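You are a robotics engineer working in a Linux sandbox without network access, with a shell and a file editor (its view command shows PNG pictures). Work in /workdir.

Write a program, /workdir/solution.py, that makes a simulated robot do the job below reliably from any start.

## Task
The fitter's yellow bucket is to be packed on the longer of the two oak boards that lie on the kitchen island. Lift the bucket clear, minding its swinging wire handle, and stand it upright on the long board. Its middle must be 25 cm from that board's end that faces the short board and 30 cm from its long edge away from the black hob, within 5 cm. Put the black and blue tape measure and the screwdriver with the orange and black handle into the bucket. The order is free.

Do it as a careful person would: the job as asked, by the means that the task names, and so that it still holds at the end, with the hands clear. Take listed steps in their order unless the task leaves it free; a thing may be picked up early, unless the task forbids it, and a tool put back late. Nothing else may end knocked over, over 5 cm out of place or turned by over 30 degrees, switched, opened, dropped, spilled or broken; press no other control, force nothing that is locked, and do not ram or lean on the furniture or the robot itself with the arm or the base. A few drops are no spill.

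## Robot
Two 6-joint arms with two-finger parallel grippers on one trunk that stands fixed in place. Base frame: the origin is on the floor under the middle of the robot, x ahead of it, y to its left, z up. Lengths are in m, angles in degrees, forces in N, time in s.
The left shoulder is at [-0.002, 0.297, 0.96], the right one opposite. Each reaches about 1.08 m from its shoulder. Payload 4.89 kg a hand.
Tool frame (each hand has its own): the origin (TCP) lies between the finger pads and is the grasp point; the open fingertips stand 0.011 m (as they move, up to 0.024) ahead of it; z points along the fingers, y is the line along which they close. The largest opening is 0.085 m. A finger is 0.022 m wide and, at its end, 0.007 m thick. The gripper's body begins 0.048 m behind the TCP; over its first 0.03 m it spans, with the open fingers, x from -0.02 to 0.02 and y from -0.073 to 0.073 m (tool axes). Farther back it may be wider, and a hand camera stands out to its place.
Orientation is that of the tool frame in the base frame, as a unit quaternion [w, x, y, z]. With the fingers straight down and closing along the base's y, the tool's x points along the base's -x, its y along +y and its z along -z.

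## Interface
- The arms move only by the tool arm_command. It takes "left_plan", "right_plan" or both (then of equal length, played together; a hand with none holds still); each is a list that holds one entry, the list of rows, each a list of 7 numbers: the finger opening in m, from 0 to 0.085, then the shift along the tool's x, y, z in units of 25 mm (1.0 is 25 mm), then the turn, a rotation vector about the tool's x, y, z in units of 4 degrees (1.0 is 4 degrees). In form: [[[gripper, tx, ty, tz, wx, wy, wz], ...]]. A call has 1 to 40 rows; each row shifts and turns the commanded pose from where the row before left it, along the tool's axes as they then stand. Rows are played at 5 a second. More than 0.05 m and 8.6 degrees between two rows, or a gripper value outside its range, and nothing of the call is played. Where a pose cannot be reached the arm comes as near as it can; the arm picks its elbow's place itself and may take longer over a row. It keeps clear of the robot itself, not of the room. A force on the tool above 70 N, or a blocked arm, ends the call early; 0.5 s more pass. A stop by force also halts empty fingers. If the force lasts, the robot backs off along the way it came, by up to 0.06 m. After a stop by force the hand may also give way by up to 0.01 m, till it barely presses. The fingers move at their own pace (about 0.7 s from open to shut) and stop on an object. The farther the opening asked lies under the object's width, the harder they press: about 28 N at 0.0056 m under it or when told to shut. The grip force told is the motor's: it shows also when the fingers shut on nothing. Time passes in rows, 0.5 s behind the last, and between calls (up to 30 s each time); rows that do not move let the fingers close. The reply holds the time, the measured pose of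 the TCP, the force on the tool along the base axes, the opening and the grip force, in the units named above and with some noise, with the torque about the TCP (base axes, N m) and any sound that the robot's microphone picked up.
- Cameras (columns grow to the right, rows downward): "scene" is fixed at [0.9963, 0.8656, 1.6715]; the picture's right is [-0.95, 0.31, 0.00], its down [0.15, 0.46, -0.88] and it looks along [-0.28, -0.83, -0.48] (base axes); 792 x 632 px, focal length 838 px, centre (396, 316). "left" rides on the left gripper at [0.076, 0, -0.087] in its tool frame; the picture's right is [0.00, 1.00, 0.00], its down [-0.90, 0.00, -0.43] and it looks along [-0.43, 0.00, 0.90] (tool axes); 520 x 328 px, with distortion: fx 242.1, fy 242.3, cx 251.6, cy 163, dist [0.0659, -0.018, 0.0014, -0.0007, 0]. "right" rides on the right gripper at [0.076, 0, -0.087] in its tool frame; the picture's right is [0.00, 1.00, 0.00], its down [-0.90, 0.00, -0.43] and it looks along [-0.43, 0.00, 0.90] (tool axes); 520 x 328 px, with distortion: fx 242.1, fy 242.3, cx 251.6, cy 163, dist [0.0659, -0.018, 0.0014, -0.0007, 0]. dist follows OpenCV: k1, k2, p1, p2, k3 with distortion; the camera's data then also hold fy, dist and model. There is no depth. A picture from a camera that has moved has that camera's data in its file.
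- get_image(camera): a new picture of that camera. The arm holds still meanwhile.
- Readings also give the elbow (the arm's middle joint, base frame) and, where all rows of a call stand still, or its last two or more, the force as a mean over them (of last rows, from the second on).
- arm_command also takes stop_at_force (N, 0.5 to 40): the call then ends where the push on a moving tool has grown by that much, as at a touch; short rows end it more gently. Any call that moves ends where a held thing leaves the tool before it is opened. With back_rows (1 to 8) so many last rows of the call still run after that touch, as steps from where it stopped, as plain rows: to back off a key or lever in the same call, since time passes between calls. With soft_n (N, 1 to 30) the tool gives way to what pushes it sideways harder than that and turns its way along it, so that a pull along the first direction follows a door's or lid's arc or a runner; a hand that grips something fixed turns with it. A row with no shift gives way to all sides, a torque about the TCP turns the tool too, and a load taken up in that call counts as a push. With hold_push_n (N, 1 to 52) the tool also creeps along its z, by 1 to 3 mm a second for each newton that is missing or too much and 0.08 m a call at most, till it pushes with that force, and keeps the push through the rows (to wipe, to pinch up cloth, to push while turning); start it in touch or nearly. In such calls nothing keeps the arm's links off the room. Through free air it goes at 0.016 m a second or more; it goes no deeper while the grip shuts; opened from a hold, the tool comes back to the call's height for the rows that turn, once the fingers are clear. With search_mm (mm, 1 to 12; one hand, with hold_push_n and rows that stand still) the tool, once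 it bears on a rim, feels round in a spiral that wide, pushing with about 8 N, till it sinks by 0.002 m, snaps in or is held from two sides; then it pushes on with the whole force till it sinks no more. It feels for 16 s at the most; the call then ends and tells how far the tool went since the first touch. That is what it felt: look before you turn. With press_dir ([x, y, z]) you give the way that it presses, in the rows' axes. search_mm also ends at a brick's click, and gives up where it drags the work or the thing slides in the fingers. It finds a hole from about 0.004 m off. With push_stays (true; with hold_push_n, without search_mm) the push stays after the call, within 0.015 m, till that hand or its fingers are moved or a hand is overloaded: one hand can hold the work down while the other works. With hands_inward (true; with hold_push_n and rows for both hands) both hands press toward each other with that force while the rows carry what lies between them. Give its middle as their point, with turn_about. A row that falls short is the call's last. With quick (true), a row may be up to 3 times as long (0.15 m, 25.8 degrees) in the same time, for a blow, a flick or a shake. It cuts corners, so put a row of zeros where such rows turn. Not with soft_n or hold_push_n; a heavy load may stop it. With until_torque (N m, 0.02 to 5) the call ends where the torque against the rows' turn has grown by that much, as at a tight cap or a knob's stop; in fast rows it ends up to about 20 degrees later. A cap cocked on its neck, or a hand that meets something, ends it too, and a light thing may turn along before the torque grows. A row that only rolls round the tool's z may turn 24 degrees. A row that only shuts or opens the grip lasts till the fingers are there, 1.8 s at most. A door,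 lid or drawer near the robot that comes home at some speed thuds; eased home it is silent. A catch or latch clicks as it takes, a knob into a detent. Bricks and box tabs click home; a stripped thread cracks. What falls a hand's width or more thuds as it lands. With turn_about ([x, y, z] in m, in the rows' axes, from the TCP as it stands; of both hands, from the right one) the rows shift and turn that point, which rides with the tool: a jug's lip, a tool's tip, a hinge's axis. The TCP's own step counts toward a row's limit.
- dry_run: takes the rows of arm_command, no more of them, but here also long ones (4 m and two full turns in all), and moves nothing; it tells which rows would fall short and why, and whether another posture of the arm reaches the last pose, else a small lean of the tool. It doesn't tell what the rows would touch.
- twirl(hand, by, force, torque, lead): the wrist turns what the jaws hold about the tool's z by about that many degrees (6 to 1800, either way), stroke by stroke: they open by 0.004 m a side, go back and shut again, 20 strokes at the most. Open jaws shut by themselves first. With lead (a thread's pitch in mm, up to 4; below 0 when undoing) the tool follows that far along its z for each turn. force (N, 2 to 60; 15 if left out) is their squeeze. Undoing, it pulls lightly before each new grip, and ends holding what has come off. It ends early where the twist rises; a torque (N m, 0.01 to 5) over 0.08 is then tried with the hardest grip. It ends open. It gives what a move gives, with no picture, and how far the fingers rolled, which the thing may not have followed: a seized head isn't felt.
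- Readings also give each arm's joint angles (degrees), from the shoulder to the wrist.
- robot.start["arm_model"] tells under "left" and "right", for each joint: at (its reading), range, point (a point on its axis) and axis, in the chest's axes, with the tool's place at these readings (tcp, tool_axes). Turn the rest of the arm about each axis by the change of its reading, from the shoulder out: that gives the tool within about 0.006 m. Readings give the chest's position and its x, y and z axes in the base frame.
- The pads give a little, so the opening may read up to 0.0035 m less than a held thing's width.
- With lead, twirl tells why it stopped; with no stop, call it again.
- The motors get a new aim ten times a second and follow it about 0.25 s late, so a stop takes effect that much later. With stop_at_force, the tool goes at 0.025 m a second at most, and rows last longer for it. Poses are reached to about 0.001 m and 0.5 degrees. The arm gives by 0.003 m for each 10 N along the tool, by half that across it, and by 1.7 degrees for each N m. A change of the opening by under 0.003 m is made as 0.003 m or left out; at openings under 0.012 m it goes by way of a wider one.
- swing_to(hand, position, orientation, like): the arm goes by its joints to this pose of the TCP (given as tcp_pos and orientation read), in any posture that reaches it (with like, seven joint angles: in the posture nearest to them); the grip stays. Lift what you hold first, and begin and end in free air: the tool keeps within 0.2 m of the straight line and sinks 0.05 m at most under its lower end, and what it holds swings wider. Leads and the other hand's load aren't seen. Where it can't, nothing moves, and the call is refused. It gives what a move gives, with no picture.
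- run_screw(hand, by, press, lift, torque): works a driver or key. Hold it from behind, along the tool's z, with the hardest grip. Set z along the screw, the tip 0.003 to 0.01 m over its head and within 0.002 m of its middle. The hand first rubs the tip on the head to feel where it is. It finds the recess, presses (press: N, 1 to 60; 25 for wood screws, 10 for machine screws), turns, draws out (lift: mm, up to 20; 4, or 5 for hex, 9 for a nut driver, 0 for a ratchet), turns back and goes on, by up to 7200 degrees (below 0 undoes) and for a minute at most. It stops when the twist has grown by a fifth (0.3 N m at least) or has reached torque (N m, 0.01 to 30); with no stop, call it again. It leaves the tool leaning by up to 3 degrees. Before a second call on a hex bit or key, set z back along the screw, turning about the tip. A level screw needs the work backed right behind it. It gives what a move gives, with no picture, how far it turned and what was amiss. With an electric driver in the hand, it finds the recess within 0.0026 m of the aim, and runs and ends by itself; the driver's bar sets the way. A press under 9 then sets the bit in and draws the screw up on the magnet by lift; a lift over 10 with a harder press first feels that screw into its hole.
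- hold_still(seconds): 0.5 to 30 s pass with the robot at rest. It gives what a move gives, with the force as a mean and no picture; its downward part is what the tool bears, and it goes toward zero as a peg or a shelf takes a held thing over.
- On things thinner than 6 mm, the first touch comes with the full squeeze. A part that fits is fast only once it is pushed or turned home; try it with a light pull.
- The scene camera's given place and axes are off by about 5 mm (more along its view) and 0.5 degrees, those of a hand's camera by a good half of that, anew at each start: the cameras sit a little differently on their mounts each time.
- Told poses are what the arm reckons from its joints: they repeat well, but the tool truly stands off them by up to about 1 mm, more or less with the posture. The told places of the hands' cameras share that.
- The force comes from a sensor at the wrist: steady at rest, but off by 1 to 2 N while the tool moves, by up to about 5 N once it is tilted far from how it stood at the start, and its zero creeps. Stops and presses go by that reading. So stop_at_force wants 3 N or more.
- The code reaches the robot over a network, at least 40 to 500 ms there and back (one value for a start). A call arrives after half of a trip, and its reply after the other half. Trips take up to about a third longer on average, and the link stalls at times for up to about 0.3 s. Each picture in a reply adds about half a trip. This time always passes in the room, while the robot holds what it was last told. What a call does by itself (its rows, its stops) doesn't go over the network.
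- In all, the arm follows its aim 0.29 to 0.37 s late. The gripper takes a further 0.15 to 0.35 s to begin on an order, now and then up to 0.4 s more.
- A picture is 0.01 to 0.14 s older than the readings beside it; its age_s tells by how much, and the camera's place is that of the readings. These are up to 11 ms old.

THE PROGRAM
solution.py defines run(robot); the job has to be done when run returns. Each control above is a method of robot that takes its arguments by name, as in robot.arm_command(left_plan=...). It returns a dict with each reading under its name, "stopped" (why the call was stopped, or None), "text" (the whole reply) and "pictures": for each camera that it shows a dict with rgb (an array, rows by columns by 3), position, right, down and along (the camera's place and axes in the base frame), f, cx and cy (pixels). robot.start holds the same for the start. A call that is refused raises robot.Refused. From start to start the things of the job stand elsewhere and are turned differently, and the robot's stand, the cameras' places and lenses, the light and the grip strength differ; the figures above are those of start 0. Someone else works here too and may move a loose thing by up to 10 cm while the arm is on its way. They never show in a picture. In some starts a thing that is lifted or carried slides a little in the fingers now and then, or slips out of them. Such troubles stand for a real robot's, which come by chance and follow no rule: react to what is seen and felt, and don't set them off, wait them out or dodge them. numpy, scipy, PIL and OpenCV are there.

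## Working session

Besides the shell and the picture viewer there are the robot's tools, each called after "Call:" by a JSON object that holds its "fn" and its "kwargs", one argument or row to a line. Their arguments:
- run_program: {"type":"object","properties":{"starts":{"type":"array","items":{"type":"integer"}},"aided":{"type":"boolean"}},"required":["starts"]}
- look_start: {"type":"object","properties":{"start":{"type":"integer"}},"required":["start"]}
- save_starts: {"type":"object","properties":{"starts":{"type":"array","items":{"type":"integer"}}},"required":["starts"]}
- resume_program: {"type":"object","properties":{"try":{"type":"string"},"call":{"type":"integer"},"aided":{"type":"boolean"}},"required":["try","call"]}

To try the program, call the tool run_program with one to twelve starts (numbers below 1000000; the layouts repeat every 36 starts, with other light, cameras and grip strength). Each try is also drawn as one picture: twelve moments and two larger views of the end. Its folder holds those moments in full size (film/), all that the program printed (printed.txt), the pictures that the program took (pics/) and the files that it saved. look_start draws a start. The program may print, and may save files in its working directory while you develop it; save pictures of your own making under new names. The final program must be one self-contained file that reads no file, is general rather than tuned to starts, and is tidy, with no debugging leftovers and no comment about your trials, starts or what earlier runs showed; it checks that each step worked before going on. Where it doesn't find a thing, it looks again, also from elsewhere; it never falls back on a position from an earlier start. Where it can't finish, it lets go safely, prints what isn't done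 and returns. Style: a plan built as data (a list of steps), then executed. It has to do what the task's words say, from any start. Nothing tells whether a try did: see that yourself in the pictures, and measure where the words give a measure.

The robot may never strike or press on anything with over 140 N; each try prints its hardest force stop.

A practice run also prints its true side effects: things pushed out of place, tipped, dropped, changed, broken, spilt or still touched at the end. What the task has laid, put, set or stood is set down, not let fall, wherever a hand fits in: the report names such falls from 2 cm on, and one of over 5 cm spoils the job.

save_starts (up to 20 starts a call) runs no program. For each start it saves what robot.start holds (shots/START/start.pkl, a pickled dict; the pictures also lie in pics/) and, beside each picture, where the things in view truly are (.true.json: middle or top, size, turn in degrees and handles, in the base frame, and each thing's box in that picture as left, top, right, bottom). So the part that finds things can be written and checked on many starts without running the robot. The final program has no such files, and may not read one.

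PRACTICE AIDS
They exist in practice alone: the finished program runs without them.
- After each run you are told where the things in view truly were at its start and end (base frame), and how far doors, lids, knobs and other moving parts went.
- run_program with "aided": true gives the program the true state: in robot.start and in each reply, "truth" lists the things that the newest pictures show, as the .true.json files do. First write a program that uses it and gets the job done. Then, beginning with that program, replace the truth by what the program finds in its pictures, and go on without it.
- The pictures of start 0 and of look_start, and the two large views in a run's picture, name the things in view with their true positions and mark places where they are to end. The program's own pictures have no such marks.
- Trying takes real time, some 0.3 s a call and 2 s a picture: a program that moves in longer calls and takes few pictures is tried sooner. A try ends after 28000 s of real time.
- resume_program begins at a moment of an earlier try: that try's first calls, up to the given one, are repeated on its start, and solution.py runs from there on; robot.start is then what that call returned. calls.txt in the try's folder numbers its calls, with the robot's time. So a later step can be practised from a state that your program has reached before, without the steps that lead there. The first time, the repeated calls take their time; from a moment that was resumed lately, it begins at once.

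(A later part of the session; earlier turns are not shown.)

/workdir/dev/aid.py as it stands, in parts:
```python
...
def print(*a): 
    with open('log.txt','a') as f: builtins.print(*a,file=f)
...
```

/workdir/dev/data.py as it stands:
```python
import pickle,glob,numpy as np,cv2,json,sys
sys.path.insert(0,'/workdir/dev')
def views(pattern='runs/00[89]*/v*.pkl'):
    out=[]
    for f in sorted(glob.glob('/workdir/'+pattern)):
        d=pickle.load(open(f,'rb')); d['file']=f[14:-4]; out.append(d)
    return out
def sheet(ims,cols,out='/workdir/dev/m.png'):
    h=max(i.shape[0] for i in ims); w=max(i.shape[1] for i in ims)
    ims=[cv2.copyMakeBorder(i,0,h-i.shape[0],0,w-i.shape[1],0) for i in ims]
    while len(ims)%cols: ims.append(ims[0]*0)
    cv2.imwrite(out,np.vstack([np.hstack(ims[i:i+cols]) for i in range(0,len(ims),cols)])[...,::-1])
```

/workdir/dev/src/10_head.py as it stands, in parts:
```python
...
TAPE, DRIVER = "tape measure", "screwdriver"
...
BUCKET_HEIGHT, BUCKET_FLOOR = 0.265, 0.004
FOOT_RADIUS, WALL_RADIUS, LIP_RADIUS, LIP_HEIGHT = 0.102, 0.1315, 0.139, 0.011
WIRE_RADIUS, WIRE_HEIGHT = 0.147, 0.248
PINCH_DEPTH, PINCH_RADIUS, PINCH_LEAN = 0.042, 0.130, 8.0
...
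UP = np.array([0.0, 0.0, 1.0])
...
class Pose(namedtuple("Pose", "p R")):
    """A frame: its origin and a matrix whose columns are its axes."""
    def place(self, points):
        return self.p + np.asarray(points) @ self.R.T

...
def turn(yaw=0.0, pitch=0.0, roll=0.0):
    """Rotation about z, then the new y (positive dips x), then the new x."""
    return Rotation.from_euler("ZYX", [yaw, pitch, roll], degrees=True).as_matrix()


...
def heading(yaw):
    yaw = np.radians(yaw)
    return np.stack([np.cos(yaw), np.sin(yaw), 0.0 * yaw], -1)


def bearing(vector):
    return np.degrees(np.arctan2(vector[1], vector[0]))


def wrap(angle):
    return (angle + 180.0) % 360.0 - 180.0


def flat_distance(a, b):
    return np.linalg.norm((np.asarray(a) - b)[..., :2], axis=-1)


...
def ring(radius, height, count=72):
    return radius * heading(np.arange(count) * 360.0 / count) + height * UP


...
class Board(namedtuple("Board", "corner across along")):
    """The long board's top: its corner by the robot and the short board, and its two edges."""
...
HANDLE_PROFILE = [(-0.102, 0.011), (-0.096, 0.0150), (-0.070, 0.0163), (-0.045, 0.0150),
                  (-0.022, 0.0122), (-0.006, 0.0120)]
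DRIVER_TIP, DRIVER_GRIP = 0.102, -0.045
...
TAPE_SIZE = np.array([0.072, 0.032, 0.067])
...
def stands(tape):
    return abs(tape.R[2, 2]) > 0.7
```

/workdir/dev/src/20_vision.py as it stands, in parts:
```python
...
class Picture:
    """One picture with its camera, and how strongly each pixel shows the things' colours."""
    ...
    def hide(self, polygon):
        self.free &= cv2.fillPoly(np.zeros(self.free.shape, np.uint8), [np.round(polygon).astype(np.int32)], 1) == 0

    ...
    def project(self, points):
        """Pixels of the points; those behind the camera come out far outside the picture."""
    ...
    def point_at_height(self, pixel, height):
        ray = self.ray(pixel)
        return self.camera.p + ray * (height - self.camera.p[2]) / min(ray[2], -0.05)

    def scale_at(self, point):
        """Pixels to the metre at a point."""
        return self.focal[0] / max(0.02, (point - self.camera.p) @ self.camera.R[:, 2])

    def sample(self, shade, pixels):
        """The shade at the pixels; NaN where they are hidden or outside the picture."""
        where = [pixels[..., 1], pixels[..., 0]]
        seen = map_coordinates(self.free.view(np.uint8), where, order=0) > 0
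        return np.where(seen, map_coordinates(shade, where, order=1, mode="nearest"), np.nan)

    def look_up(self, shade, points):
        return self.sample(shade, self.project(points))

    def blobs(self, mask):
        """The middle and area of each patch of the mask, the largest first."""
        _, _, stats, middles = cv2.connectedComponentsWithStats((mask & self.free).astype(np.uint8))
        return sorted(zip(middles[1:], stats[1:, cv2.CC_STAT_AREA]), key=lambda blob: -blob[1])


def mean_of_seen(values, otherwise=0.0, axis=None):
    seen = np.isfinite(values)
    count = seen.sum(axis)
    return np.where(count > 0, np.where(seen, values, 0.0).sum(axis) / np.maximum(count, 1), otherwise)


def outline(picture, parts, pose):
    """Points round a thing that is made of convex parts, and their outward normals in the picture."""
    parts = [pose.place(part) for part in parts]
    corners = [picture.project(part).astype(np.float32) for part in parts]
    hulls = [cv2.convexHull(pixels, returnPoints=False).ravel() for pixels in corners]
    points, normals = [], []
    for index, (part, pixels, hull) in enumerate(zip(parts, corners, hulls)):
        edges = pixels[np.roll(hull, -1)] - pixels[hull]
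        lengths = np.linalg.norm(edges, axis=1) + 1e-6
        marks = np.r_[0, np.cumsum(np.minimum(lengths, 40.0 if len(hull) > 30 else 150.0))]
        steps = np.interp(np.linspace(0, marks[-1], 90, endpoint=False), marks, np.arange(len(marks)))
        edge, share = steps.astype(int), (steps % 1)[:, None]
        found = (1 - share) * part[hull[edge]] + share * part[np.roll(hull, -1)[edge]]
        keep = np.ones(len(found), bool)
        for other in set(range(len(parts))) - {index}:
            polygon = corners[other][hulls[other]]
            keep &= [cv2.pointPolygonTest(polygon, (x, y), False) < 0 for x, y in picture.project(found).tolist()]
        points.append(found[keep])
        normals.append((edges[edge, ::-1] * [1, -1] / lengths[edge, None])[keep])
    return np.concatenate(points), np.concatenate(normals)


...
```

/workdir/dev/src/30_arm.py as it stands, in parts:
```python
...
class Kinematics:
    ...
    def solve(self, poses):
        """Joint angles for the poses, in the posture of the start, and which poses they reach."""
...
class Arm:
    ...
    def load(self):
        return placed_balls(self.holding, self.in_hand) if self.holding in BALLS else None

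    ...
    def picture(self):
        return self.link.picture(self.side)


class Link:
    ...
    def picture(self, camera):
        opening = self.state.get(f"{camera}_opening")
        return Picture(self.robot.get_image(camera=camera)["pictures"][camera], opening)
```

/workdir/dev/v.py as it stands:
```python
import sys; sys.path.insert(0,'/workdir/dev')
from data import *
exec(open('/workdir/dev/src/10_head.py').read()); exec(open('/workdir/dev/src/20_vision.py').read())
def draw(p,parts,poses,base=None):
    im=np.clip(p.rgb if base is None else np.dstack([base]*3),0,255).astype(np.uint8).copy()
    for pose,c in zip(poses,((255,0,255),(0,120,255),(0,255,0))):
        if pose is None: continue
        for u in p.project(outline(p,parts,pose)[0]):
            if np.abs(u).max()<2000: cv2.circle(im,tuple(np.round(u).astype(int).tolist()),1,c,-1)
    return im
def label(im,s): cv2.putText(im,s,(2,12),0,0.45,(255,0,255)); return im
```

View /workdir/dev/m.png

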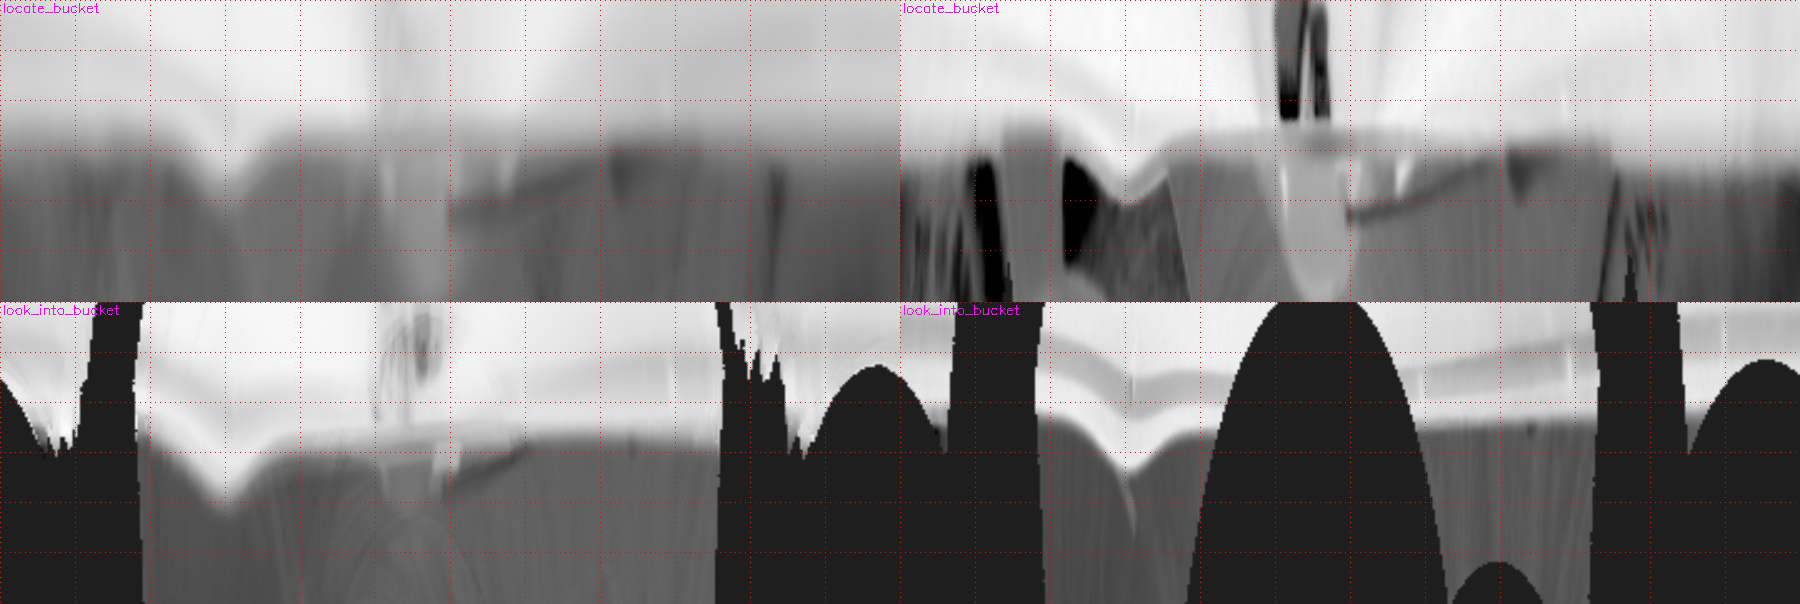

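```bash
cd /workdir && python3 - <<'E'
s=open('dev/src/20_vision.py').read()
s=s[:s.index('def outline(')]
s+='''def outline(picture, shape, pose, count=90):
    """Points round a convex thing, and their outward normals in the picture."""
    corners = pose.place(shape)
    pixels = picture.project(corners)
    first = cv2.convexHull(pixels.astype(np.float32), returnPoints=False).ravel()
    second = np.roll(first, -1)
    edges = pixels[second] - pixels[first]
    marks = np.r_[0, np.cumsum(np.linalg.norm(corners[second] - corners[first], axis=1))]
    steps = np.interp(np.linspace(0, marks[-1], count, endpoint=False), marks, np.arange(len(marks)))
    edge, share = steps.astype(int), (steps % 1)[:, None]
    normals = edges[edge, ::-1] * [1, -1] / (np.linalg.norm(edges[edge], axis=1, keepdims=True) + 1e-9)
    return (1 - share) * corners[first[edge]] + share * corners[second[edge]], normals


def edge_steps(picture, shade, points, normals, reach):
    """How much the shade falls outwards, at each pixel within `reach` pixels of the outline's points."""
    offsets = np.arange(-reach - 2, reach + 3)
    profile = picture.sample(shade, picture.project(points)[:, None] + offsets[:, None] * normals[:, None])
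    return profile[:, :-4] - profile[:, 4:], offsets[2:-2]


Fit = namedtuple("Fit", "pose support seen")


def fit_outline(picture, shade, contrast, shape, pose, reaches, turning=True):
    """Slide and turn a thing till its outline lies where the shade falls by `contrast`.

    `reaches` are the distances searched, round by round.  The fit tells what share
    of the outline is seen, and what share of that lies on an edge.
    """
    radius = np.linalg.norm(shape[:, :2], axis=1).max()
    for reach in reaches:
        points, normals = outline(picture, shape, pose)
        span = int(np.clip(reach * picture.scale_at(points.mean(0)), 2, 60))
        steps, offsets = edge_steps(picture, shade, points, normals, span)
        steps = np.nan_to_num(steps) * (1 - 0.5 * (offsets / span) ** 2)
        miss, trust = offsets[steps.argmax(1)], np.clip(steps.max(1) / contrast, 0, 1) ** 2
        pixels = picture.project(points)
        moves = [[1, 0, 0], [0, 1, 0], turning * np.cross(UP, points - pose.p) / radius]
        J = np.stack([((picture.project(points + 1e-4 * np.array(move)) - pixels) * normals).sum(1) / 1e-4
                      for move in moves], 1)
        weights = trust
        for _ in range(6):
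            change = np.linalg.solve(J.T @ (weights[:, None] * J) + 1e5 * np.eye(3), J.T @ (weights * miss))
            weights = trust / (1 + ((miss - J @ change) / (1 + span / 6)) ** 2)
        pose = Pose(pose.p + change * [1, 1, 0], turn(np.clip(np.degrees(change[2] / radius), -25, 25)) @ pose.R)
    points, normals = outline(picture, shape, pose)
    span = int(np.clip(0.003 * picture.scale_at(points.mean(0)), 1, 6))
    strength = np.clip(edge_steps(picture, shade, points, normals, span)[0].max(1) / contrast, 0, 1)
    return Fit(pose, float(mean_of_seen(strength)), np.isfinite(strength).mean())


def grid(xs, ys, height):
    return np.stack(np.broadcast_arrays(xs[:, None], ys[None], height), -1)


# ---------------------------------------------------------------- finding the boards

def worktop_height(first, second):
    """The height at which two pictures of the worktop match best, or None."""
    heights, matches = np.arange(0.65, 1.15, 0.004), []
    for height in heights:
        points = grid(np.arange(0.35, 1.1, 0.005), np.arange(-0.5, 0.4, 0.005), height)
        a, b = (np.stack(np.gradient(picture.look_up(picture.darkness, points))) for picture in (first, second))
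        a, b = (np.where(np.isfinite(a + b), np.tanh(slope / 0.03), 0.0) for slope in (a, b))
        matches.append((a * b).sum() / (np.sqrt((a * a).sum() * (b * b).sum()) + 1e-6))
    DBG['h']=(max(matches),np.median(matches))
    return heights[np.argmax(matches)] if max(matches) > np.median(matches) + 0.05 else None


def find_edge(pictures, origin, yaw, lengths, offsets, slack):
    """The strongest straight edge that is lighter on its left, running about along `yaw` near the origin.

    Returns its strength, a point of it and its direction.
    """
    best = (0.0, None, None)
    for direction in yaw + np.arange(-slack, slack + 0.1, 0.5):
        points = origin + offsets[:, None, None] * heading(direction + 90.0) + lengths[:, None] * heading(direction)
        views = np.stack([picture.look_up(picture.darkness, points) for picture in pictures])
        steps = np.clip(views[:, :-4] - views[:, 4:], -0.3, 0.3)
        strength = np.nansum(steps, axis=(0, 2)) / np.maximum(np.isfinite(steps).sum((0, 2)), len(lengths))
        if strength.max() > best[0]:
            best = (strength.max(), origin + offsets[strength.argmax() + 2] * heading(direction + 90.0), direction)
    return best


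def find_board(pictures, height):
    """The long board, from its edge that faces the robot and its end at the gap between the boards; or None."""
    near, point, yaw = find_edge(pictures, np.array([0.6, 0.0, height]), -90.0,
                                 np.arange(-0.3, 0.7, 0.01), np.arange(-0.25, 0.25, 0.002), 12.0)
    if near < 0.1:
        return None
    end, corner, _ = find_edge(pictures, point, yaw - 90.0,
                               np.arange(-0.5, -0.02, 0.005), np.arange(-0.4, 0.4, 0.002), 0.0)
    DBG['e']=(near,end)
    return Board(corner, heading(yaw + 90.0), heading(yaw)) if end > 0.1 else None


# ---------------------------------------------------------------- finding the bucket

MOUTH = np.r_[ring(MOUTH_RADIUS, BUCKET_HEIGHT), [[0.0, SPOUT_RADIUS, BUCKET_HEIGHT]]]


def fit_bucket(picture, guess):
    return fit_outline(picture, picture.yellowness, 0.12, MOUTH, guess, (0.02, 0.015, 0.01, 0.006), turning=False)


def search_bucket(picture, height):
    """Where a ring as wide as the bucket's mouth is most yellow inside and least outside."""
    feet = grid(np.arange(0.35, 1.3, 0.015), np.arange(-1.0, 1.0, 0.015), height).reshape(-1, 1, 3)
    inside, outside = (picture.look_up(picture.yellowness, feet + ring(MOUTH_RADIUS + off, BUCKET_HEIGHT, 24))
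                       for off in (-0.016, 0.016))
    return feet[np.nansum(np.clip(inside - outside, -0.25, 0.25), axis=1).argmax(), 0]


def spout_yaw(picture, foot):
    """The bucket's yaw, from where its spout bulges out of the round mouth; None if no spout shows."""
    angles, radii = np.arange(0.0, 360.0, 2.0), MOUTH_RADIUS + np.arange(-0.012, 0.024, 0.001)
    shade = picture.look_up(picture.yellowness, foot + BUCKET_HEIGHT * UP + radii[:, None, None] * heading(angles))
    steps = np.clip(shade[:-5] - shade[5:], -0.25, 0.25)
    flank = np.arange(-16, 17)
    bulge = np.maximum(0.0, 1 - np.abs(flank) / 11.0) * (SPOUT_RADIUS - MOUTH_RADIUS) * 1000
    columns = (np.arange(len(angles))[:, None] + flank) % len(angles)
    spout, plain = (np.max([np.nansum(steps[np.round(row + shape).astype(int), columns], axis=1)
                            for row in range(5, 15)], axis=0) for shape in (bulge, 0 * bulge))
    gain = (spout - plain) / len(flank)
    DBG['s']=gain.max(),np.sort(gain[np.abs(wrap(angles-angles[gain.argmax()]))>30])[-1]
    return angles[gain.argmax()] - 90.0 if gain.max() > 0.025 else None


def wire_shows(picture, bucket, side):
    """How clearly a grey wire runs from ear to ear round one side (1 or -1, along y) of the bucket."""
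    angles = side * np.arange(6.0, 175.0, 4.0)
    points = bucket.place(WIRE_RADIUS * heading(angles) + WIRE_HEIGHT * UP)
    pixels = picture.project(points)
    normals = np.gradient(pixels, axis=0)[:, ::-1] * [1, -1]
    normals /= np.linalg.norm(normals, axis=1, keepdims=True)
    shade = picture.sample(picture.yellowness, pixels[:, None] + np.arange(-9, 10)[:, None] * normals[:, None])
    valleys = np.nan_to_num(np.minimum(shade[:, :-8], shade[:, 8:]) - shade[:, 4:-4])
    return np.clip(valleys.max(1), 0, 0.1).mean()
'''
open('dev/src/20_vision.py','w').write(s)
h=open('dev/src/10_head.py').read()
h=h.replace('''FOOT_RADIUS, WALL_RADIUS, LIP_RADIUS, LIP_HEIGHT = 0.102, 0.1315, 0.139, 0.011
''','''FOOT_RADIUS, WALL_RADIUS, MOUTH_RADIUS, SPOUT_RADIUS = 0.102, 0.132, 0.137, 0.149
''')
open('dev/src/10_head.py','w').write(h)
v=open('dev/v.py').read().replace("exec(open('/workdir/dev/src/10","DBG={}\nexec(open('/workdir/dev/src/10",1)
open('dev/v.py','w').write(v)
E
cat > dev/t_board.py <<'E'
exec(open('/workdir/dev/v.py').read())
import time
for i in range(18):
    s=pickle.load(open(f'shots/{i}/start.pkl','rb')); T={}
    for c in ('scene','left','right'):
        for t in json.load(open(f'shots/{i}/pics/000_{c}.true.json'))['things']: T[t['name']]=t
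    P=[Picture(s['pictures'][h],0.085) for h in('left','right')]; t0=time.time()
    z=worktop_height(*P); b=find_board(P,0.904); c=np.array(T['long oak board']['top'])+[-0.335,0.531,0]
    S=Picture(s['pictures']['scene']); f=fit_bucket(S,Pose(search_bucket(S,0.904),np.eye(3)))
    print(i,'z',z and round(z,3),np.round(DBG['h'],2),b and ((b.corner-c)*1e3).round(0),b and round(bearing(b.across),1),np.round(DBG['e'],2),'bucket',((f.pose.p-T['bucket']['centre'])[:2]*1e3).round(0),round(f.support,2),spout_yaw(S,f.pose.p),np.round(DBG['s'],3),round(time.time()-t0,1))
E
python3 dev/t_board.py
cat > dev/t_bucket.py <<'E'
exec(open('/workdir/dev/v.py').read())
import time
V=views(*sys.argv[1:]); rng=np.random.default_rng(0); R={}
t0=time.time()
for d in V:
    t=d['truth'].get('bucket'); who=[w for w in d['who'][1:] if w not in('picture','view')][0]
    if not t or who not in ('locate_bucket','take_bucket','pack','look_into_bucket'): continue
    if who=='take_bucket': who+=str(round(d['opening'],2))
    p=Picture(d['pic'],d['opening']); c=np.r_[t['centre'][:2],0.904]; Y=turn(t['yaw'])
    if who=='pack': p.hide(np.array([[200,80],[310,80],[310,328],[200,328]]))
    f=fit_bucket(p,Pose(c+np.r_[rng.normal(0,0.006,2),0],Y))
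    g=fit_bucket(p,Pose(c+0.08*heading(rng.uniform(0,360)),Y))
    h=fit_bucket(p,Pose(search_bucket(p,0.904),Y)); y=spout_yaw(p,f.pose.p)
    R.setdefault(who,[]).append((d['file'],flat_distance(f.pose.p,c)*1e3,f.support,f.seen,flat_distance(g.pose.p,c)*1e3,g.support,flat_distance(h.pose.p,c)*1e3,np.nan if y is None else abs(wrap(y-t['yaw'])),*DBG['s'],wire_shows(p,f.pose,-1),wire_shows(p,f.pose,1)))
print(time.time()-t0)
for k,v in R.items():
    a=np.array([x[1:] for x in v]); bad=a[:,3]>15
    print(k,len(v),'err',np.percentile(a[:,0],[50,90,100]).round(1),'support',np.percentile(a[:,1],[0,10,50]).round(2),'seen',a[:,2].min().round(2),'wrong:',bad.sum(),'support max',a[bad,4].max(initial=0).round(2),'search',np.percentile(a[:,5],[50,90,100]).round(1),v[a[:,0].argmax()][0],v[a[:,1].argmin()][0])
    print('    yaw err',np.sort(a[:,6]).round(0)[-8:],'gain',np.percentile(a[:,7],[0,10,50]).round(3),'second',a[:,8].max().round(3),'wire',np.percentile(a[:,9],[0,50]).round(3),np.percentile(a[:,10],[50,100]).round(3))
E
python3 dev/t_bucket.py
```

```text
0 z 0.902 [0.41 0.09] [-7.  3.  0.] 0.0 [0.21 0.28] bucket [16.  5.] 0.92 2.0 [0.077 0.037] 0.9
1 z 0.926 [0.18 0.11] [-2.  3.  0.] -0.5 [0.2  0.28] bucket [ 2. 39.] 0.89 240.0 [0.028 0.003] 0.8
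2 z 0.898 [0.3  0.13] [-1.  9.  0.] 0.0 [0.18 0.26] bucket [-0. 82.] 0.9 None [0.004 0.003] 0.8
3 z 0.898 [0.39 0.21] [-7.  3.  0.] 0.0 [0.25 0.27] bucket [-47. 102.] 0.95 None [0.006 0.003] 0.8
4 z 0.914 [0.33 0.13] [-9.  3.  0.] 0.5 [0.24 0.28] bucket [ 2. -4.] 0.77 None [0.008 0.006] 0.8
5 z 0.902 [0.39 0.19] [-9.  3.  0.] 0.0 [0.17 0.26] bucket [46. 98.] 0.75 None [0.013 0.004] 0.8
6 z 0.898 [0.36 0.09] [-11.   4.   0.] 0.5 [0.21 0.28] bucket [8. 9.] 0.94 2.0 [0.1   0.058] 0.9
7 z 0.898 [0.34 0.15] [-3. -1.  0.] 0.0 [0.25 0.28] bucket [ 6. -4.] 0.98 0.0 [0.096 0.049] 0.8
8 z 0.894 [0.28 0.09] [-5.  4.  0.] 0.5 [0.2  0.24] bucket [-7.  5.] 0.98 2.0 [0.102 0.018] 0.9
9 z 0.902 [0.4  0.18] [-1.  4.  0.] 0.5 [0.26 0.29] bucket [-16. -96.] 0.84 218.0 [0.049 0.012] 0.9
10 z 0.902 [0.37 0.15] [-5.  2.  0.] 0.5 [0.23 0.28] bucket [-9. 19.] 0.85 None [0.005 0.   ] 0.9
11 z 0.906 [0.43 0.13] [-6.  1.  0.] 1.0 [0.26 0.23] bucket [-7. 23.] 0.97 None [0.003 0.002] 0.9
12 z 0.914 [0.36 0.1 ] [-7.  7.  0.] 0.0 [0.25 0.27] bucket [-14. -53.] 0.98 224.0 [0.026 0.026] 0.9
13 z 0.894 [0.28 0.1 ] [-7.  7.  0.] 0.5 [0.22 0.27] bucket [-6. -9.] 0.99 0.0 [0.101 0.037] 1.0
14 z 0.902 [0.29 0.14] [-7.  5.  0.] 0.5 [0.22 0.27] bucket [5. 3.] 0.91 242.0 [0.072 0.054] 0.9
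15 z 0.918 [0.3  0.12] [-3.  3.  0.] 0.0 [0.23 0.27] bucket [  17. -121.] 0.7 None [0.023 0.021] 0.9
16 z 0.902 [0.33 0.13] [-3.  3.  0.] 0.0 [0.23 0.28] bucket [ -0. -13.] 0.99 0.0 [0.093 0.018] 0.9
17 z 0.914 [0.39 0.08] [-4.  6.  0.] 0.5 [0.22 0.28] bucket [ 30. -70.] 0.65 None [0.024 0.014] 0.9
6.857403755187988
locate_bucket 35 err [3.7 6.6 9.2] support [0.86 0.89 0.98] seen 1.0 wrong: 35 support max 0.55 search [3.6 6.7 9.3] 009_start12/v024 009_start1/v013
    yaw err [  4.   5.   5.   5.   5.   7. 102.  nan] gain [0.023 0.036 0.065] second 0.049 wire [0.003 0.044] [0.02  0.046]
take_bucket0.09 17 err [ 4.4  9.7 13.3] support [0.87 0.9  0.98] seen 0.21 wrong: 13 support max 0.39 search [ 4.7 13.2 13.4] 009_start2/v010 009_start2/v010
    yaw err [ 3.  4.  6. 79. nan nan nan nan] gain [0.001 0.019 0.035] second 0.02 wire [0. 0.] [0.004 0.008]
take_bucket0.06 15 err [15.1 26.4 33.7] support [0.45 0.56 0.64] seen 0.08 wrong: 15 support max 0.7 search [28.6 57.  95.2] 009_start1/v023 008_start0/v011
    yaw err [nan nan nan nan nan nan nan nan] gain [0.    0.    0.006] second 0.006 wire [0. 0.] [0.001 0.002]
pack 14 err [2.4 5.7 6.8] support [0.99 0.99 1.  ] seen 0.4 wrong: 14 support max 0.34 search [2.4 5.7 6.8] 009_start12/v020 009_start1/v016
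    yaw err [1. 1. 2. 2. 2. 4. 5. 5.] gain [0.05  0.052 0.074] second 0.005 wire [0.    0.001] [0.002 0.006]
look_into_bucket 21 err [2.9 6.6 7.3] support [0.88 0.97 1.  ] seen 0.38 wrong: 21 support max 0.36 search [3.  6.6 7.3] 009_start12/v017 009_start4/v027
    yaw err [ 1.  1.  1.  1.  2.  2.  4. 75.] gain [0.061 0.076 0.092] second 0.041 wire [0.    0.003] [0.004 0.016]
```

```bash
cd /workdir && python3 - <<'E'
exec(open('dev/v.py').read())
V=views(); L=[]
for d in V:
    t=d['truth'].get('bucket'); who=[w for w in d['who'][1:] if w not in('picture','view')][0]
    if not t or who not in ('locate_bucket','look_into_bucket'): continue
    p=Picture(d['pic'],d['opening']); c=np.r_[t['centre'][:2],0.904]; f=fit_bucket(p,Pose(c,turn(t['yaw']))); y=spout_yaw(p,f.pose.p)
    a,b=wire_shows(p,f.pose,-1),wire_shows(p,f.pose,1)
    if y is None or abs(wrap(y-t['yaw']))>20 or (who=='locate_bucket' and a<1.3*b):
        im=draw(p,MOUTH,[f.pose]); g=draw(p,MOUTH,[],p.yellowness*350+30)
        for s,col in ((-1,(0,255,0)),(1,(255,0,0))):
            for u in p.project(f.pose.place(WIRE_RADIUS*heading(s*np.arange(6,175,12.))+WIRE_HEIGHT*UP)): cv2.circle(im,tuple(np.round(u).astype(int).tolist()),1,col,-1)
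        L.append(label(np.hstack([im[:240,100:420],g[:240,100:420]]),f"{d['file']} {y} {a:.3f} {b:.3f}"))
print(len(L)); sheet(L[:12],3)
E
```

```text
5
```

View /workdir/dev/m.png

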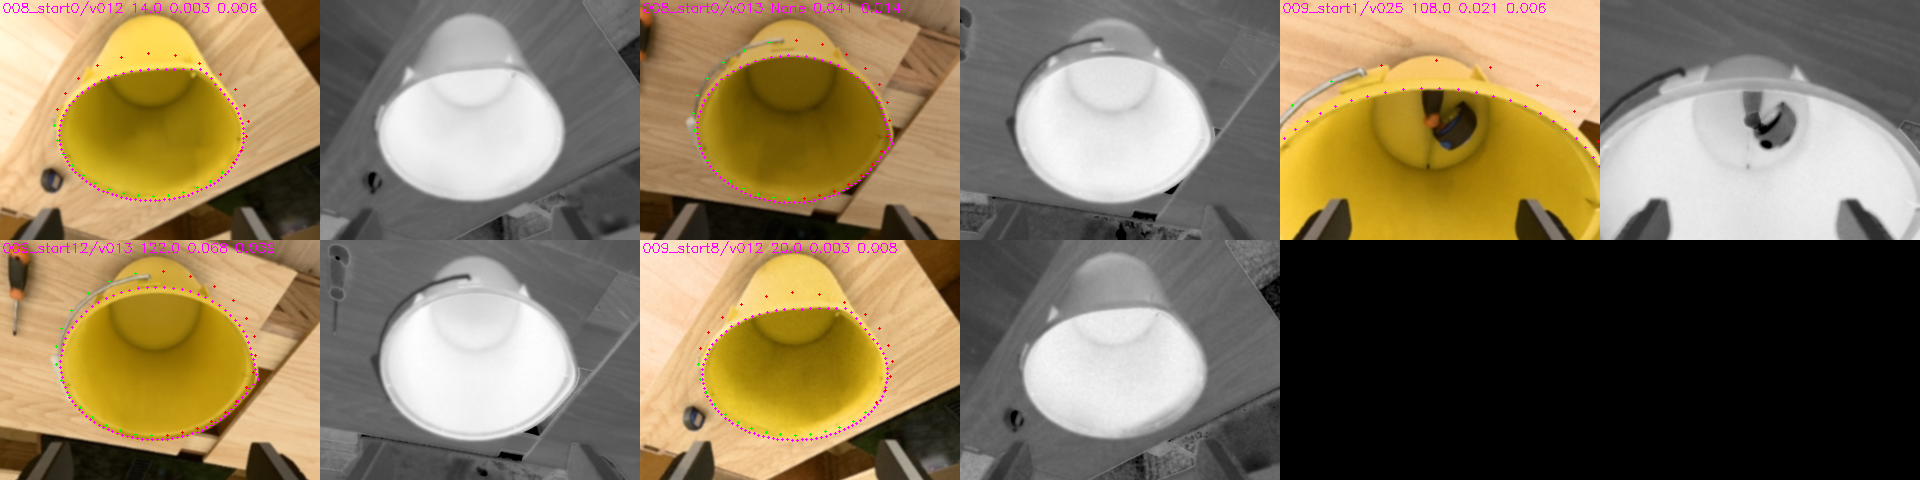

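```bash
cd /workdir && python3 - <<'E'
s=open('dev/src/20_vision.py').read()
a=s.index('def search_bucket('); b=s.index('def wire_shows(')
s=s[:a]+'''def mouth_contrast(picture, feet, count):
    """Round the mouths of buckets standing at `feet`: how much yellower it is inside than outside."""
    inside, outside = (picture.look_up(picture.yellowness, feet + ring(MOUTH_RADIUS + off, BUCKET_HEIGHT, count))
                       for off in (-0.016, 0.016))
    return np.clip(inside - outside, -0.2, 0.2)


def search_bucket(picture, height):
    feet = grid(np.arange(0.35, 1.3, 0.015), np.arange(-1.0, 1.0, 0.015), height).reshape(-1, 1, 3)
    return feet[np.nansum(mouth_contrast(picture, feet, 24), axis=1).argmax(), 0]


def spout_yaw(picture, foot):
    """The bucket's yaw, from where its spout bulges out of the round mouth; None if no spout shows."""
    angles, radii = np.arange(0.0, 360.0, 2.0), np.arange(0.122, 0.162, 0.001)
    shade = picture.look_up(picture.yellowness, foot + BUCKET_HEIGHT * UP + radii[:, None, None] * heading(angles))
    fall = shade[:6].mean(0) - np.minimum.accumulate(shade)
    extent = 0.001 * np.clip(1.5 - fall / 0.12, 0, 1).sum(0)
    around = extent[(np.arange(len(angles))[:, None] + np.arange(-15, 16)) % len(angles)]
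    flank = np.linspace(-1, 1, 31)
    bulge = np.maximum(0.0, 1 - 1.4 * np.abs(flank)) * (SPOUT_RADIUS - MOUTH_RADIUS)
    level = np.linalg.qr(np.c_[np.ones(31), flank])[0]
    spout, plain = (np.abs(rest - rest @ level @ level.T).mean(1) for rest in (around - bulge, around))
    gain = np.nan_to_num(plain - spout)
    DBG['s']=gain.max()*1e3,1e3*np.sort(gain[np.abs(wrap(angles-angles[gain.argmax()]))>30])[-1]
    return angles[gain.argmax()] - 90.0 if gain.max() > 0.001 else None


'''+s[b:]
s+='''

# ---------------------------------------------------------------- finding the tools

def tape_shape():
    rim = np.array([[0.0345 * np.cos(a), 0, 0.0335 * np.sin(a)] for a in np.linspace(0, 2 * np.pi, 20, endpoint=False)])
    sole = np.array([[-0.027, 0, -0.0335], [0.027, 0, -0.0335]])
    return np.concatenate([np.r_[rim, sole] + [0, side * 0.0125, 0] for side in (-1, 1)]
                          + [0.72 * rim + [0, side * TAPE_SIZE[1] / 2, 0] for side in (-1, 1)])


SHAPES = {TAPE: tape_shape(),
          DRIVER: np.concatenate([ring(radius, x, 12)[:, ::-1] for x, radius in HANDLE_PROFILE])}
HANDLE_ENDS, HANDLE_MIDDLE = (-0.013, -0.095), np.linspace(-0.072, -0.036, 5)


def along_x(xs, y=0.0):
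    return np.stack(np.broadcast_arrays(np.asarray(xs, float), y, 0.0), -1)


def seeds(picture, mask, height, least, most):
    """Places of the mask's patches that are between `least` and `most` across, if they lie at that height."""
    places = []
    for pixel, area in picture.blobs(mask)[:60]:
        place = picture.point_at_height(pixel, height)
        if area >= 3 and least < np.sqrt(area) / picture.scale_at(place) < most:
            places.append(place)
    return places


def tape_guesses(picture, floor):
    """Poses, standing and lying, on the dark patch round each spot of blue."""
    middles = []
    for middle in seeds(picture, picture.blueness > 0.1, floor + 0.035, 0.003, 0.06):
        for radius in (0.055, 0.05, 0.045):
            points = middle + grid(np.linspace(-radius, radius, 21), np.linspace(-radius, radius, 21), 0.0)
            dark = picture.look_up(picture.darkness + 2 * np.maximum(picture.blueness - picture.redness, -0.5), points)
            weights = np.nan_to_num(np.clip(dark - np.nanpercentile(dark, 30) - 0.3, 0, 0.4)) + 1e-6
            weights *= flat_distance(points, middle) < radius
            middle = (weights[..., None] * points).sum((0, 1)) / weights.sum()
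        if all(flat_distance(middle, other) > 0.012 for other in middles):
            middles.append(middle)
    return [Pose(picture.point_at_height(picture.project(middle), floor + height / 2), turn(yaw, 0, roll))
            for middle in middles[:4] for height, roll, step in ((TAPE_SIZE[2], 0, 30), (TAPE_SIZE[1], 90, 90))
            for yaw in range(0, 360 if roll else 180, step)]


def tape_likeness(picture, pose):
    """From 0 to 1: is the thing dark, with some blue?"""
    rim = outline(picture, SHAPES[TAPE], pose, 40)[0] - pose.p
    inside, outside = pose.p + np.sqrt(np.linspace(0.02, 0.9, 10))[:, None, None] * rim, pose.p + 1.35 * rim
    ground = np.percentile(np.nan_to_num(picture.look_up(picture.darkness, outside), nan=1.0), 30)
    blue = picture.look_up(picture.blueness, inside)
    dark = (picture.look_up(picture.darkness, inside) > ground + 0.3) | (blue > 0.05)
    DBG['l']=(dark.sum() / max(1, np.isfinite(blue).sum()), (blue > 0.05).mean())
    return min(1.0, dark.sum() / max(1, np.isfinite(blue).sum()) / 0.7, (blue > 0.05).mean() / 0.02)


def driver_guesses(picture, floor):
    """Poses with an end of the handle on a spot of orange and its middle on something dark."""
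    orange = picture.redness > max(0.29, np.median(picture.redness[picture.free]) + 0.12)
    yaws, guesses = np.arange(0.0, 360.0, 7.5), []
    for spot, end in product(seeds(picture, orange, floor + 0.015, 0.006, 0.045), HANDLE_ENDS):
        middles = spot + (HANDLE_MIDDLE - end)[:, None, None] * heading(yaws)
        dark = mean_of_seen(picture.look_up(picture.darkness - 2 * picture.redness, middles), -1.0, axis=0)
        yaw = yaws[dark.argmax()]
        guesses.append((dark.max() - np.median(dark), Pose(spot - end * heading(yaw), turn(yaw))))
    return [pose for _, pose in sorted(guesses, key=lambda guess: -guess[0])[:16]]


def driver_likeness(picture, pose):
    """From 0 to 1: is the handle black between orange ends, with a shaft ahead of it?"""
    def mean(shade, xs, y=0.0):
        return float(mean_of_seen(picture.look_up(shade, pose.place(along_x(xs, y))), np.nan))

    ground = np.fmin(*(mean(picture.darkness, HANDLE_MIDDLE, y) for y in (-0.03, 0.03)))
    black = mean(picture.darkness, HANDLE_MIDDLE) - ground
    ends = [mean(picture.redness, [end - 0.003, end + 0.003]) - mean(picture.redness, HANDLE_MIDDLE) for end in HANDLE_ENDS]
    across = along_x(np.linspace(0.008, 0.09, 20)[:, None], np.linspace(-0.014, 0.014, 15))
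    grey = picture.look_up(picture.darkness + 2 * picture.blueness, pose.place(across))
    shaft = mean_of_seen(grey[:, 3:-3].max(1) - np.maximum(grey[:, :2].mean(1), grey[:, -2:].mean(1)), 0.15)
    DBG['l']=(black,*ends,shaft)
    colours = np.nan_to_num(np.clip([black / 0.4, np.fmax(*ends) / 0.15], 0, 1)).min()
    return colours * (0.8 + 0.2 * np.clip(shaft / 0.3, 0, 1))


def find_tool(picture, name, floor, plausible, guess=None):
    """The pose of a tool that lies at the floor's height and at a plausible place, or None."""
    if name == TAPE:
        guesses, likeness = tape_guesses(picture, floor), tape_likeness
        shade = picture.darkness + picture.blueness
    else:
        guesses, likeness = driver_guesses(picture, floor), driver_likeness
        shade = picture.darkness + 2.5 * np.maximum(picture.redness, 0.25)
    best, best_score = None, 0.55
    DBG['f']=None
    for pose in guesses + ([guess] if guess else []):
        if plausible(pose.p):
            fit = fit_outline(picture, shade, 0.4, SHAPES[name], pose, (0.012, 0.01, 0.007, 0.005, 0.004))
            score = fit.support * likeness(picture, fit.pose) * min(1.0, fit.seen + 0.2)
            if score > best_score:
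                best, best_score = fit.pose, score
                DBG['f']=(score,fit.support,fit.seen,*DBG['l'])
    return best
'''
open('dev/src/20_vision.py','w').write(s)
E
python3 dev/t_bucket.py | grep -v "^take_bucket0.06"
cat > dev/t_tools.py <<'E'
exec(open('/workdir/dev/v.py').read())
import time
V=views(*sys.argv[1:]); R={}; BAD=[]; t0=time.time()
for d in V:
    if d['cam']=='scene' or d['opening']<0.08: continue
    who=[w for w in d['who'][1:] if w not in('picture','view')][0]
    if who in('take_bucket','locate_bucket'): continue
    p=Picture(d['pic'],d['opening'])
    for name,key in ((TAPE,'tape measure'),(DRIVER,'cross screwdriver')):
        t=d['truth'].get(key); b=d['truth'].get('bucket')
        inb=bool(t and b and flat_distance(t['centre'],b['centre'])<0.11)
        if inb and who!='look_into_bucket': continue
        f=find_tool(p,name,0.912 if inb else 0.904,lambda q:0.45<q[0]<1.25 and abs(q[1])<1)
        vis=0
        if t:
            c=np.array(t['centre']); P=Pose(c,turn(t['yaw'] if name==TAPE else bearing(c-t['handles'][0])))
            vis=np.isfinite(p.look_up(p.darkness,P.place(SHAPES[name]))).mean(); dist=np.linalg.norm(c-p.camera.p)
        k=(name,'bucket' if inb else 'partial' if vis<0.97 else 'far' if dist>0.3 else 'near')
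        r=R.setdefault(k,dict(n=0,miss=0,e=[],dbg=[])); r['n']+=1
        bad=None
        if f is None:
            r['miss']+=1
            if vis>0.97: bad='miss'
        elif not t: bad='ghost'
        else:
            g=[DRIVER_GRIP,0,0] if name==DRIVER else [0,0,0]; per=360 if name==DRIVER else 180
            e=(flat_distance(f.place(g),P.place(g))*1e3,abs((f.yaw-P.yaw+per/2)%per-per/2)); r['e'].append(e); r['dbg'].append(DBG['f'])
            if e[0]>12 or e[1]>15 or (name==TAPE and not stands(f)): bad=f'{e[0]:.0f}mm {e[1]:.0f}deg'
        if bad:
            im=draw(p,SHAPES[name],[P if t else None,f]); u=np.clip(p.project((f or P).place([-0.05*(name==DRIVER),0,0])),[90,90],[430,238]).astype(int)
            BAD.append(label(cv2.resize(im[u[1]-90:u[1]+90,u[0]-90:u[0]+90],None,fx=1.5,fy=1.5),d['file'][4:]+' '+name[:4]+' '+bad))
print(time.time()-t0,len(BAD))
for k,r in sorted(R.items()):
    e=np.array(r['e']); print(k,r['n'],'miss',r['miss'],*([np.percentile(e[:,i],[50,90,100]).round(1) for i in (0,1)]+[np.nanmin(r['dbg'],axis=0).round(2)] if len(e) else []))
if BAD: sheet(BAD[:28],7)
E
python3 dev/t_tools.py
```

```text
7.232791423797607
locate_bucket 35 err [3.7 6.6 9.2] support [0.86 0.89 0.98] seen 1.0 wrong: 35 support max 0.55 search [3.7 6.7 9.3] 009_start12/v024 009_start1/v013
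    yaw err [82. 90. 91. nan nan nan nan nan] gain [0.    0.965 2.228] second 3.023 wire [0.003 0.044] [0.02  0.046]
take_bucket0.09 17 err [ 4.4  9.7 13.3] support [0.87 0.9  0.98] seen 0.21 wrong: 13 support max 0.39 search [ 6.9 13.2 13.4] 009_start2/v010 009_start2/v010
    yaw err [nan nan nan nan nan nan nan nan] gain [0. 0. 0.] second 0.0 wire [0. 0.] [0.004 0.008]
    yaw err [nan nan nan nan nan nan nan nan] gain [0. 0. 0.] second 0.0 wire [0. 0.] [0.001 0.002]
pack 14 err [2.4 5.7 6.8] support [0.99 0.99 1.  ] seen 0.4 wrong: 14 support max 0.34 search [2.4 5.7 6.8] 009_start12/v020 009_start1/v016
    yaw err [nan nan nan nan nan nan nan nan] gain [0. 0. 0.] second 0.0 wire [0.    0.001] [0.002 0.006]
look_into_bucket 21 err [2.9 6.6 7.3] support [0.88 0.97 1.  ] seen 0.38 wrong: 21 support max 0.36 search [3.  6.6 7.3] 009_start12/v017 009_start4/v027
    yaw err [nan nan nan nan nan nan nan nan] gain [0. 0. 0.] second 0.0 wire [0.    0.003] [0.004 0.016]
9.307694673538208 13
('screwdriver', 'bucket') 21 miss 2 [2.2 4.6 5.6] [1.5 3.5 3.7] [0.82 0.91 1.   0.98 0.22 0.22 0.04]
('screwdriver', 'far') 21 miss 0 [4.6 7.3 8.2] [1.  2.9 5.4] [ 0.78  0.78  0.83  0.66  0.16 -0.09  0.29]
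('screwdriver', 'near') 40 miss 0 [ 3.7  7.5 13.1] [0.4 1.5 2.4] [ 0.74  0.76  0.96  0.94  0.18 -0.02  0.15]
('screwdriver', 'partial') 39 miss 34 [ 3.1 11.5 15.2] [0.6 3.6 4.3] [ 0.57  0.83  0.57  0.75  0.21 -0.01  0.15]
('tape measure', 'bucket') 14 miss 0 [3.3 5.5 6.6] [ 2.8  7.6 10.4] [0.95 0.95 1.   0.97 0.02]
('tape measure', 'far') 20 miss 0 [ 3.7  9.3 11.3] [ 5.3 15.  18.1] [0.94 0.94 1.   0.82 0.04]
('tape measure', 'near') 42 miss 0 [ 4.8  9.  61.2] [ 5.6 16.  84.5] [0.68 0.68 0.84 0.89 0.02]
('tape measure', 'partial') 59 miss 40 [5.4 7.9 9.1] [ 4.1  8.9 54. ] [0.65 0.91 0.49 0.68 0.15]
```

View /workdir/dev/m.png

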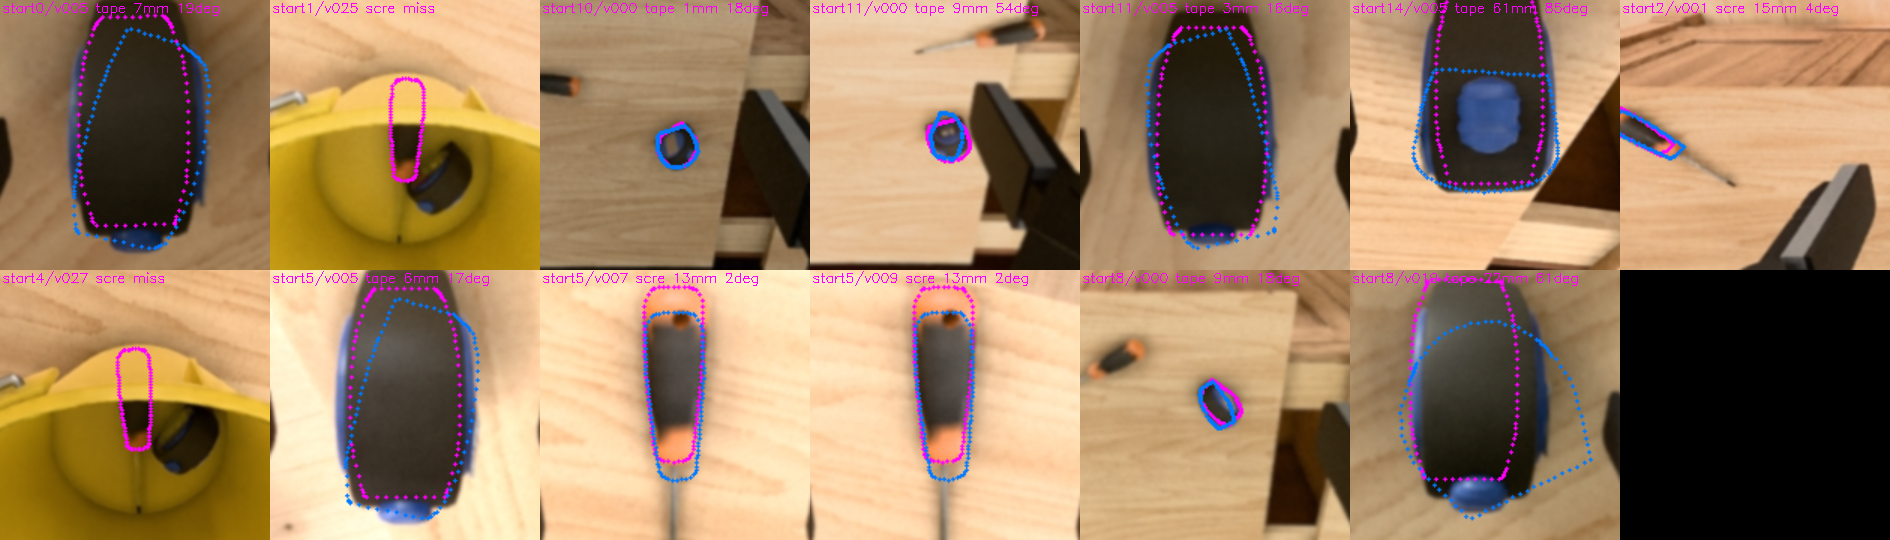

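```bash
cd /workdir && python3 - <<'E'
s=open('dev/src/20_vision.py').read()
a=s.index('def spout_yaw('); b=s.index('def wire_shows(')
s=s[:a]+'''def spout_yaw(picture, foot):
    """The bucket's yaw, from where its spout bulges out of the round mouth; None if no spout shows."""
    angles, radii = np.arange(0.0, 360.0, 2.0), MOUTH_RADIUS + np.arange(-0.012, 0.024, 0.001)
    shade = picture.look_up(picture.yellowness, foot + BUCKET_HEIGHT * UP + radii[:, None, None] * heading(angles))
    shade = np.clip(shade, np.nanmedian(shade[-5:]), None)
    steps = np.clip(shade[:-5] - shade[5:], -0.25, 0.25)
    flank = np.arange(17)
    bulge = np.round(np.maximum(0.0, 1 - flank / 11.0) * (SPOUT_RADIUS - MOUTH_RADIUS) * 1000).astype(int)
    rows = np.arange(5, 15)[:, None, None]
    gains = []
    for side in (-1, 1):
        columns = (np.arange(len(angles))[:, None] + side * flank) % len(angles)
        spout, plain = (np.nansum(steps[rows + shape, columns], axis=2) for shape in (bulge, 0 * bulge))
        gains.append((spout - plain.max(0)) / len(flank))
    gain = np.minimum(*gains).max(0)
    DBG['s']=gain.max(),np.sort(gain[np.abs(wrap(angles-angles[gain.argmax()]))>30])[-1]
    return angles[gain.argmax()] - 90.0 if gain.max() > 0.015 else None


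'''+s[b:]
s=s.replace("picture.darkness + 2.5 * np.maximum(picture.redness, 0.25)","picture.darkness + 3 * picture.redness")
open('dev/src/20_vision.py','w').write(s)
E
python3 dev/t_bucket.py
cat > dev/tune_tape.py <<'E'
exec(open('/workdir/dev/v.py').read())
from scipy.optimize import minimize
D=[]
for d in views():
    t=d['truth'].get('tape measure')
    if not t or d['cam']=='scene' or d['opening']<0.08 or t['tilt']>3 or t['centre'][2]>0.939: continue
    p=Picture(d['pic'],d['opening']); P=Pose(np.array(t['centre']),turn(t['yaw']))
    if np.linalg.norm(P.p-p.camera.p)<0.45 and np.isfinite(p.look_up(p.darkness,P.place(SHAPES[TAPE]))).mean()>0.9: D.append((p,P,p.darkness+p.blueness))
print(len(D))
def shape(x):
    rx,rz,hb,k,hd,sole,n=x
    a=np.linspace(0,2*np.pi,20,endpoint=False); rim=np.c_[rx*np.sign(np.cos(a))*abs(np.cos(a))**n,0*a,rz*np.sign(np.sin(a))*abs(np.sin(a))**n]
    so=np.array([[-sole,0,-0.0335],[sole,0,-0.0335]])
    return np.concatenate([np.r_[rim,so]+[0,s*hb,0] for s in(-1,1)]+[k*rim+[0,s*hd,0] for s in(-1,1)])
x0=np.array([.0345,.0335,.0145,.72,.018,.027,1.0]); sc=np.array([.002,.002,.002,.08,.002,.005,.1])
def cost(z):
    S=shape(x0+z*sc); c=0
    for p,P,sh in D:
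        f=fit_outline(p,sh,0.4,S,P,(0.008,0.005),turning=False); pts,n=outline(p,S,f.pose); k=p.scale_at(P.p)
        st,off=edge_steps(p,sh,pts,n,max(3,int(0.006*k))); w=np.maximum(np.nan_to_num(st),0)**4+1e-9; m=(w*off).sum(1)/w.sum(1)/k
        c+=np.log1p((m/0.001)**2).mean()
    return c/len(D)
print(cost(np.zeros(7))); r=minimize(cost,np.zeros(7),method='Nelder-Mead',options=dict(initial_simplex=np.r_[np.zeros((1,7)),np.eye(7)],maxfev=250)); print(r.fun,(x0+r.x*sc).round(4))
E
python3 dev/tune_tape.py
```

```text
7.25049614906311
locate_bucket 35 err [3.7 6.6 9.2] support [0.86 0.89 0.98] seen 1.0 wrong: 35 support max 0.55 search [3.7 6.7 9.3] 009_start12/v024 009_start1/v013
    yaw err [  5.   5.   5.   7. 102.  nan  nan  nan] gain [0.01  0.016 0.054] second 0.031 wire [0.003 0.044] [0.02  0.046]
take_bucket0.09 17 err [ 4.4  9.7 13.3] support [0.87 0.9  0.98] seen 0.21 wrong: 13 support max 0.39 search [ 6.9 13.2 13.4] 009_start2/v010 009_start2/v010
    yaw err [79. nan nan nan nan nan nan nan] gain [0.    0.    0.026] second 0.0 wire [0. 0.] [0.004 0.008]
take_bucket0.06 15 err [15.1 26.4 33.7] support [0.45 0.56 0.64] seen 0.08 wrong: 15 support max 0.7 search [ 28.7  75.1 125.5] 009_start1/v023 008_start0/v011
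    yaw err [nan nan nan nan nan nan nan nan] gain [0. 0. 0.] second 0.0 wire [0. 0.] [0.001 0.002]
pack 14 err [2.4 5.7 6.8] support [0.99 0.99 1.  ] seen 0.4 wrong: 14 support max 0.34 search [2.4 5.7 6.8] 009_start12/v020 009_start1/v016
    yaw err [ 2.  2.  2.  2.  3.  3.  4. nan] gain [0.    0.034 0.066] second 0.0 wire [0.    0.001] [0.002 0.006]
look_into_bucket 21 err [2.9 6.6 7.3] support [0.88 0.97 1.  ] seen 0.38 wrong: 21 support max 0.36 search [3.  6.6 7.3] 009_start12/v017 009_start4/v027
    yaw err [ 1.  1.  2.  2.  2.  3. 75. 75.] gain [0.027 0.037 0.085] second 0.001 wire [0.    0.003] [0.004 0.016]
43
1.1945624855342007
0.41618373587815666 [0.0339 0.0361 0.0139 0.7062 0.0195 0.0339 0.8933]
```

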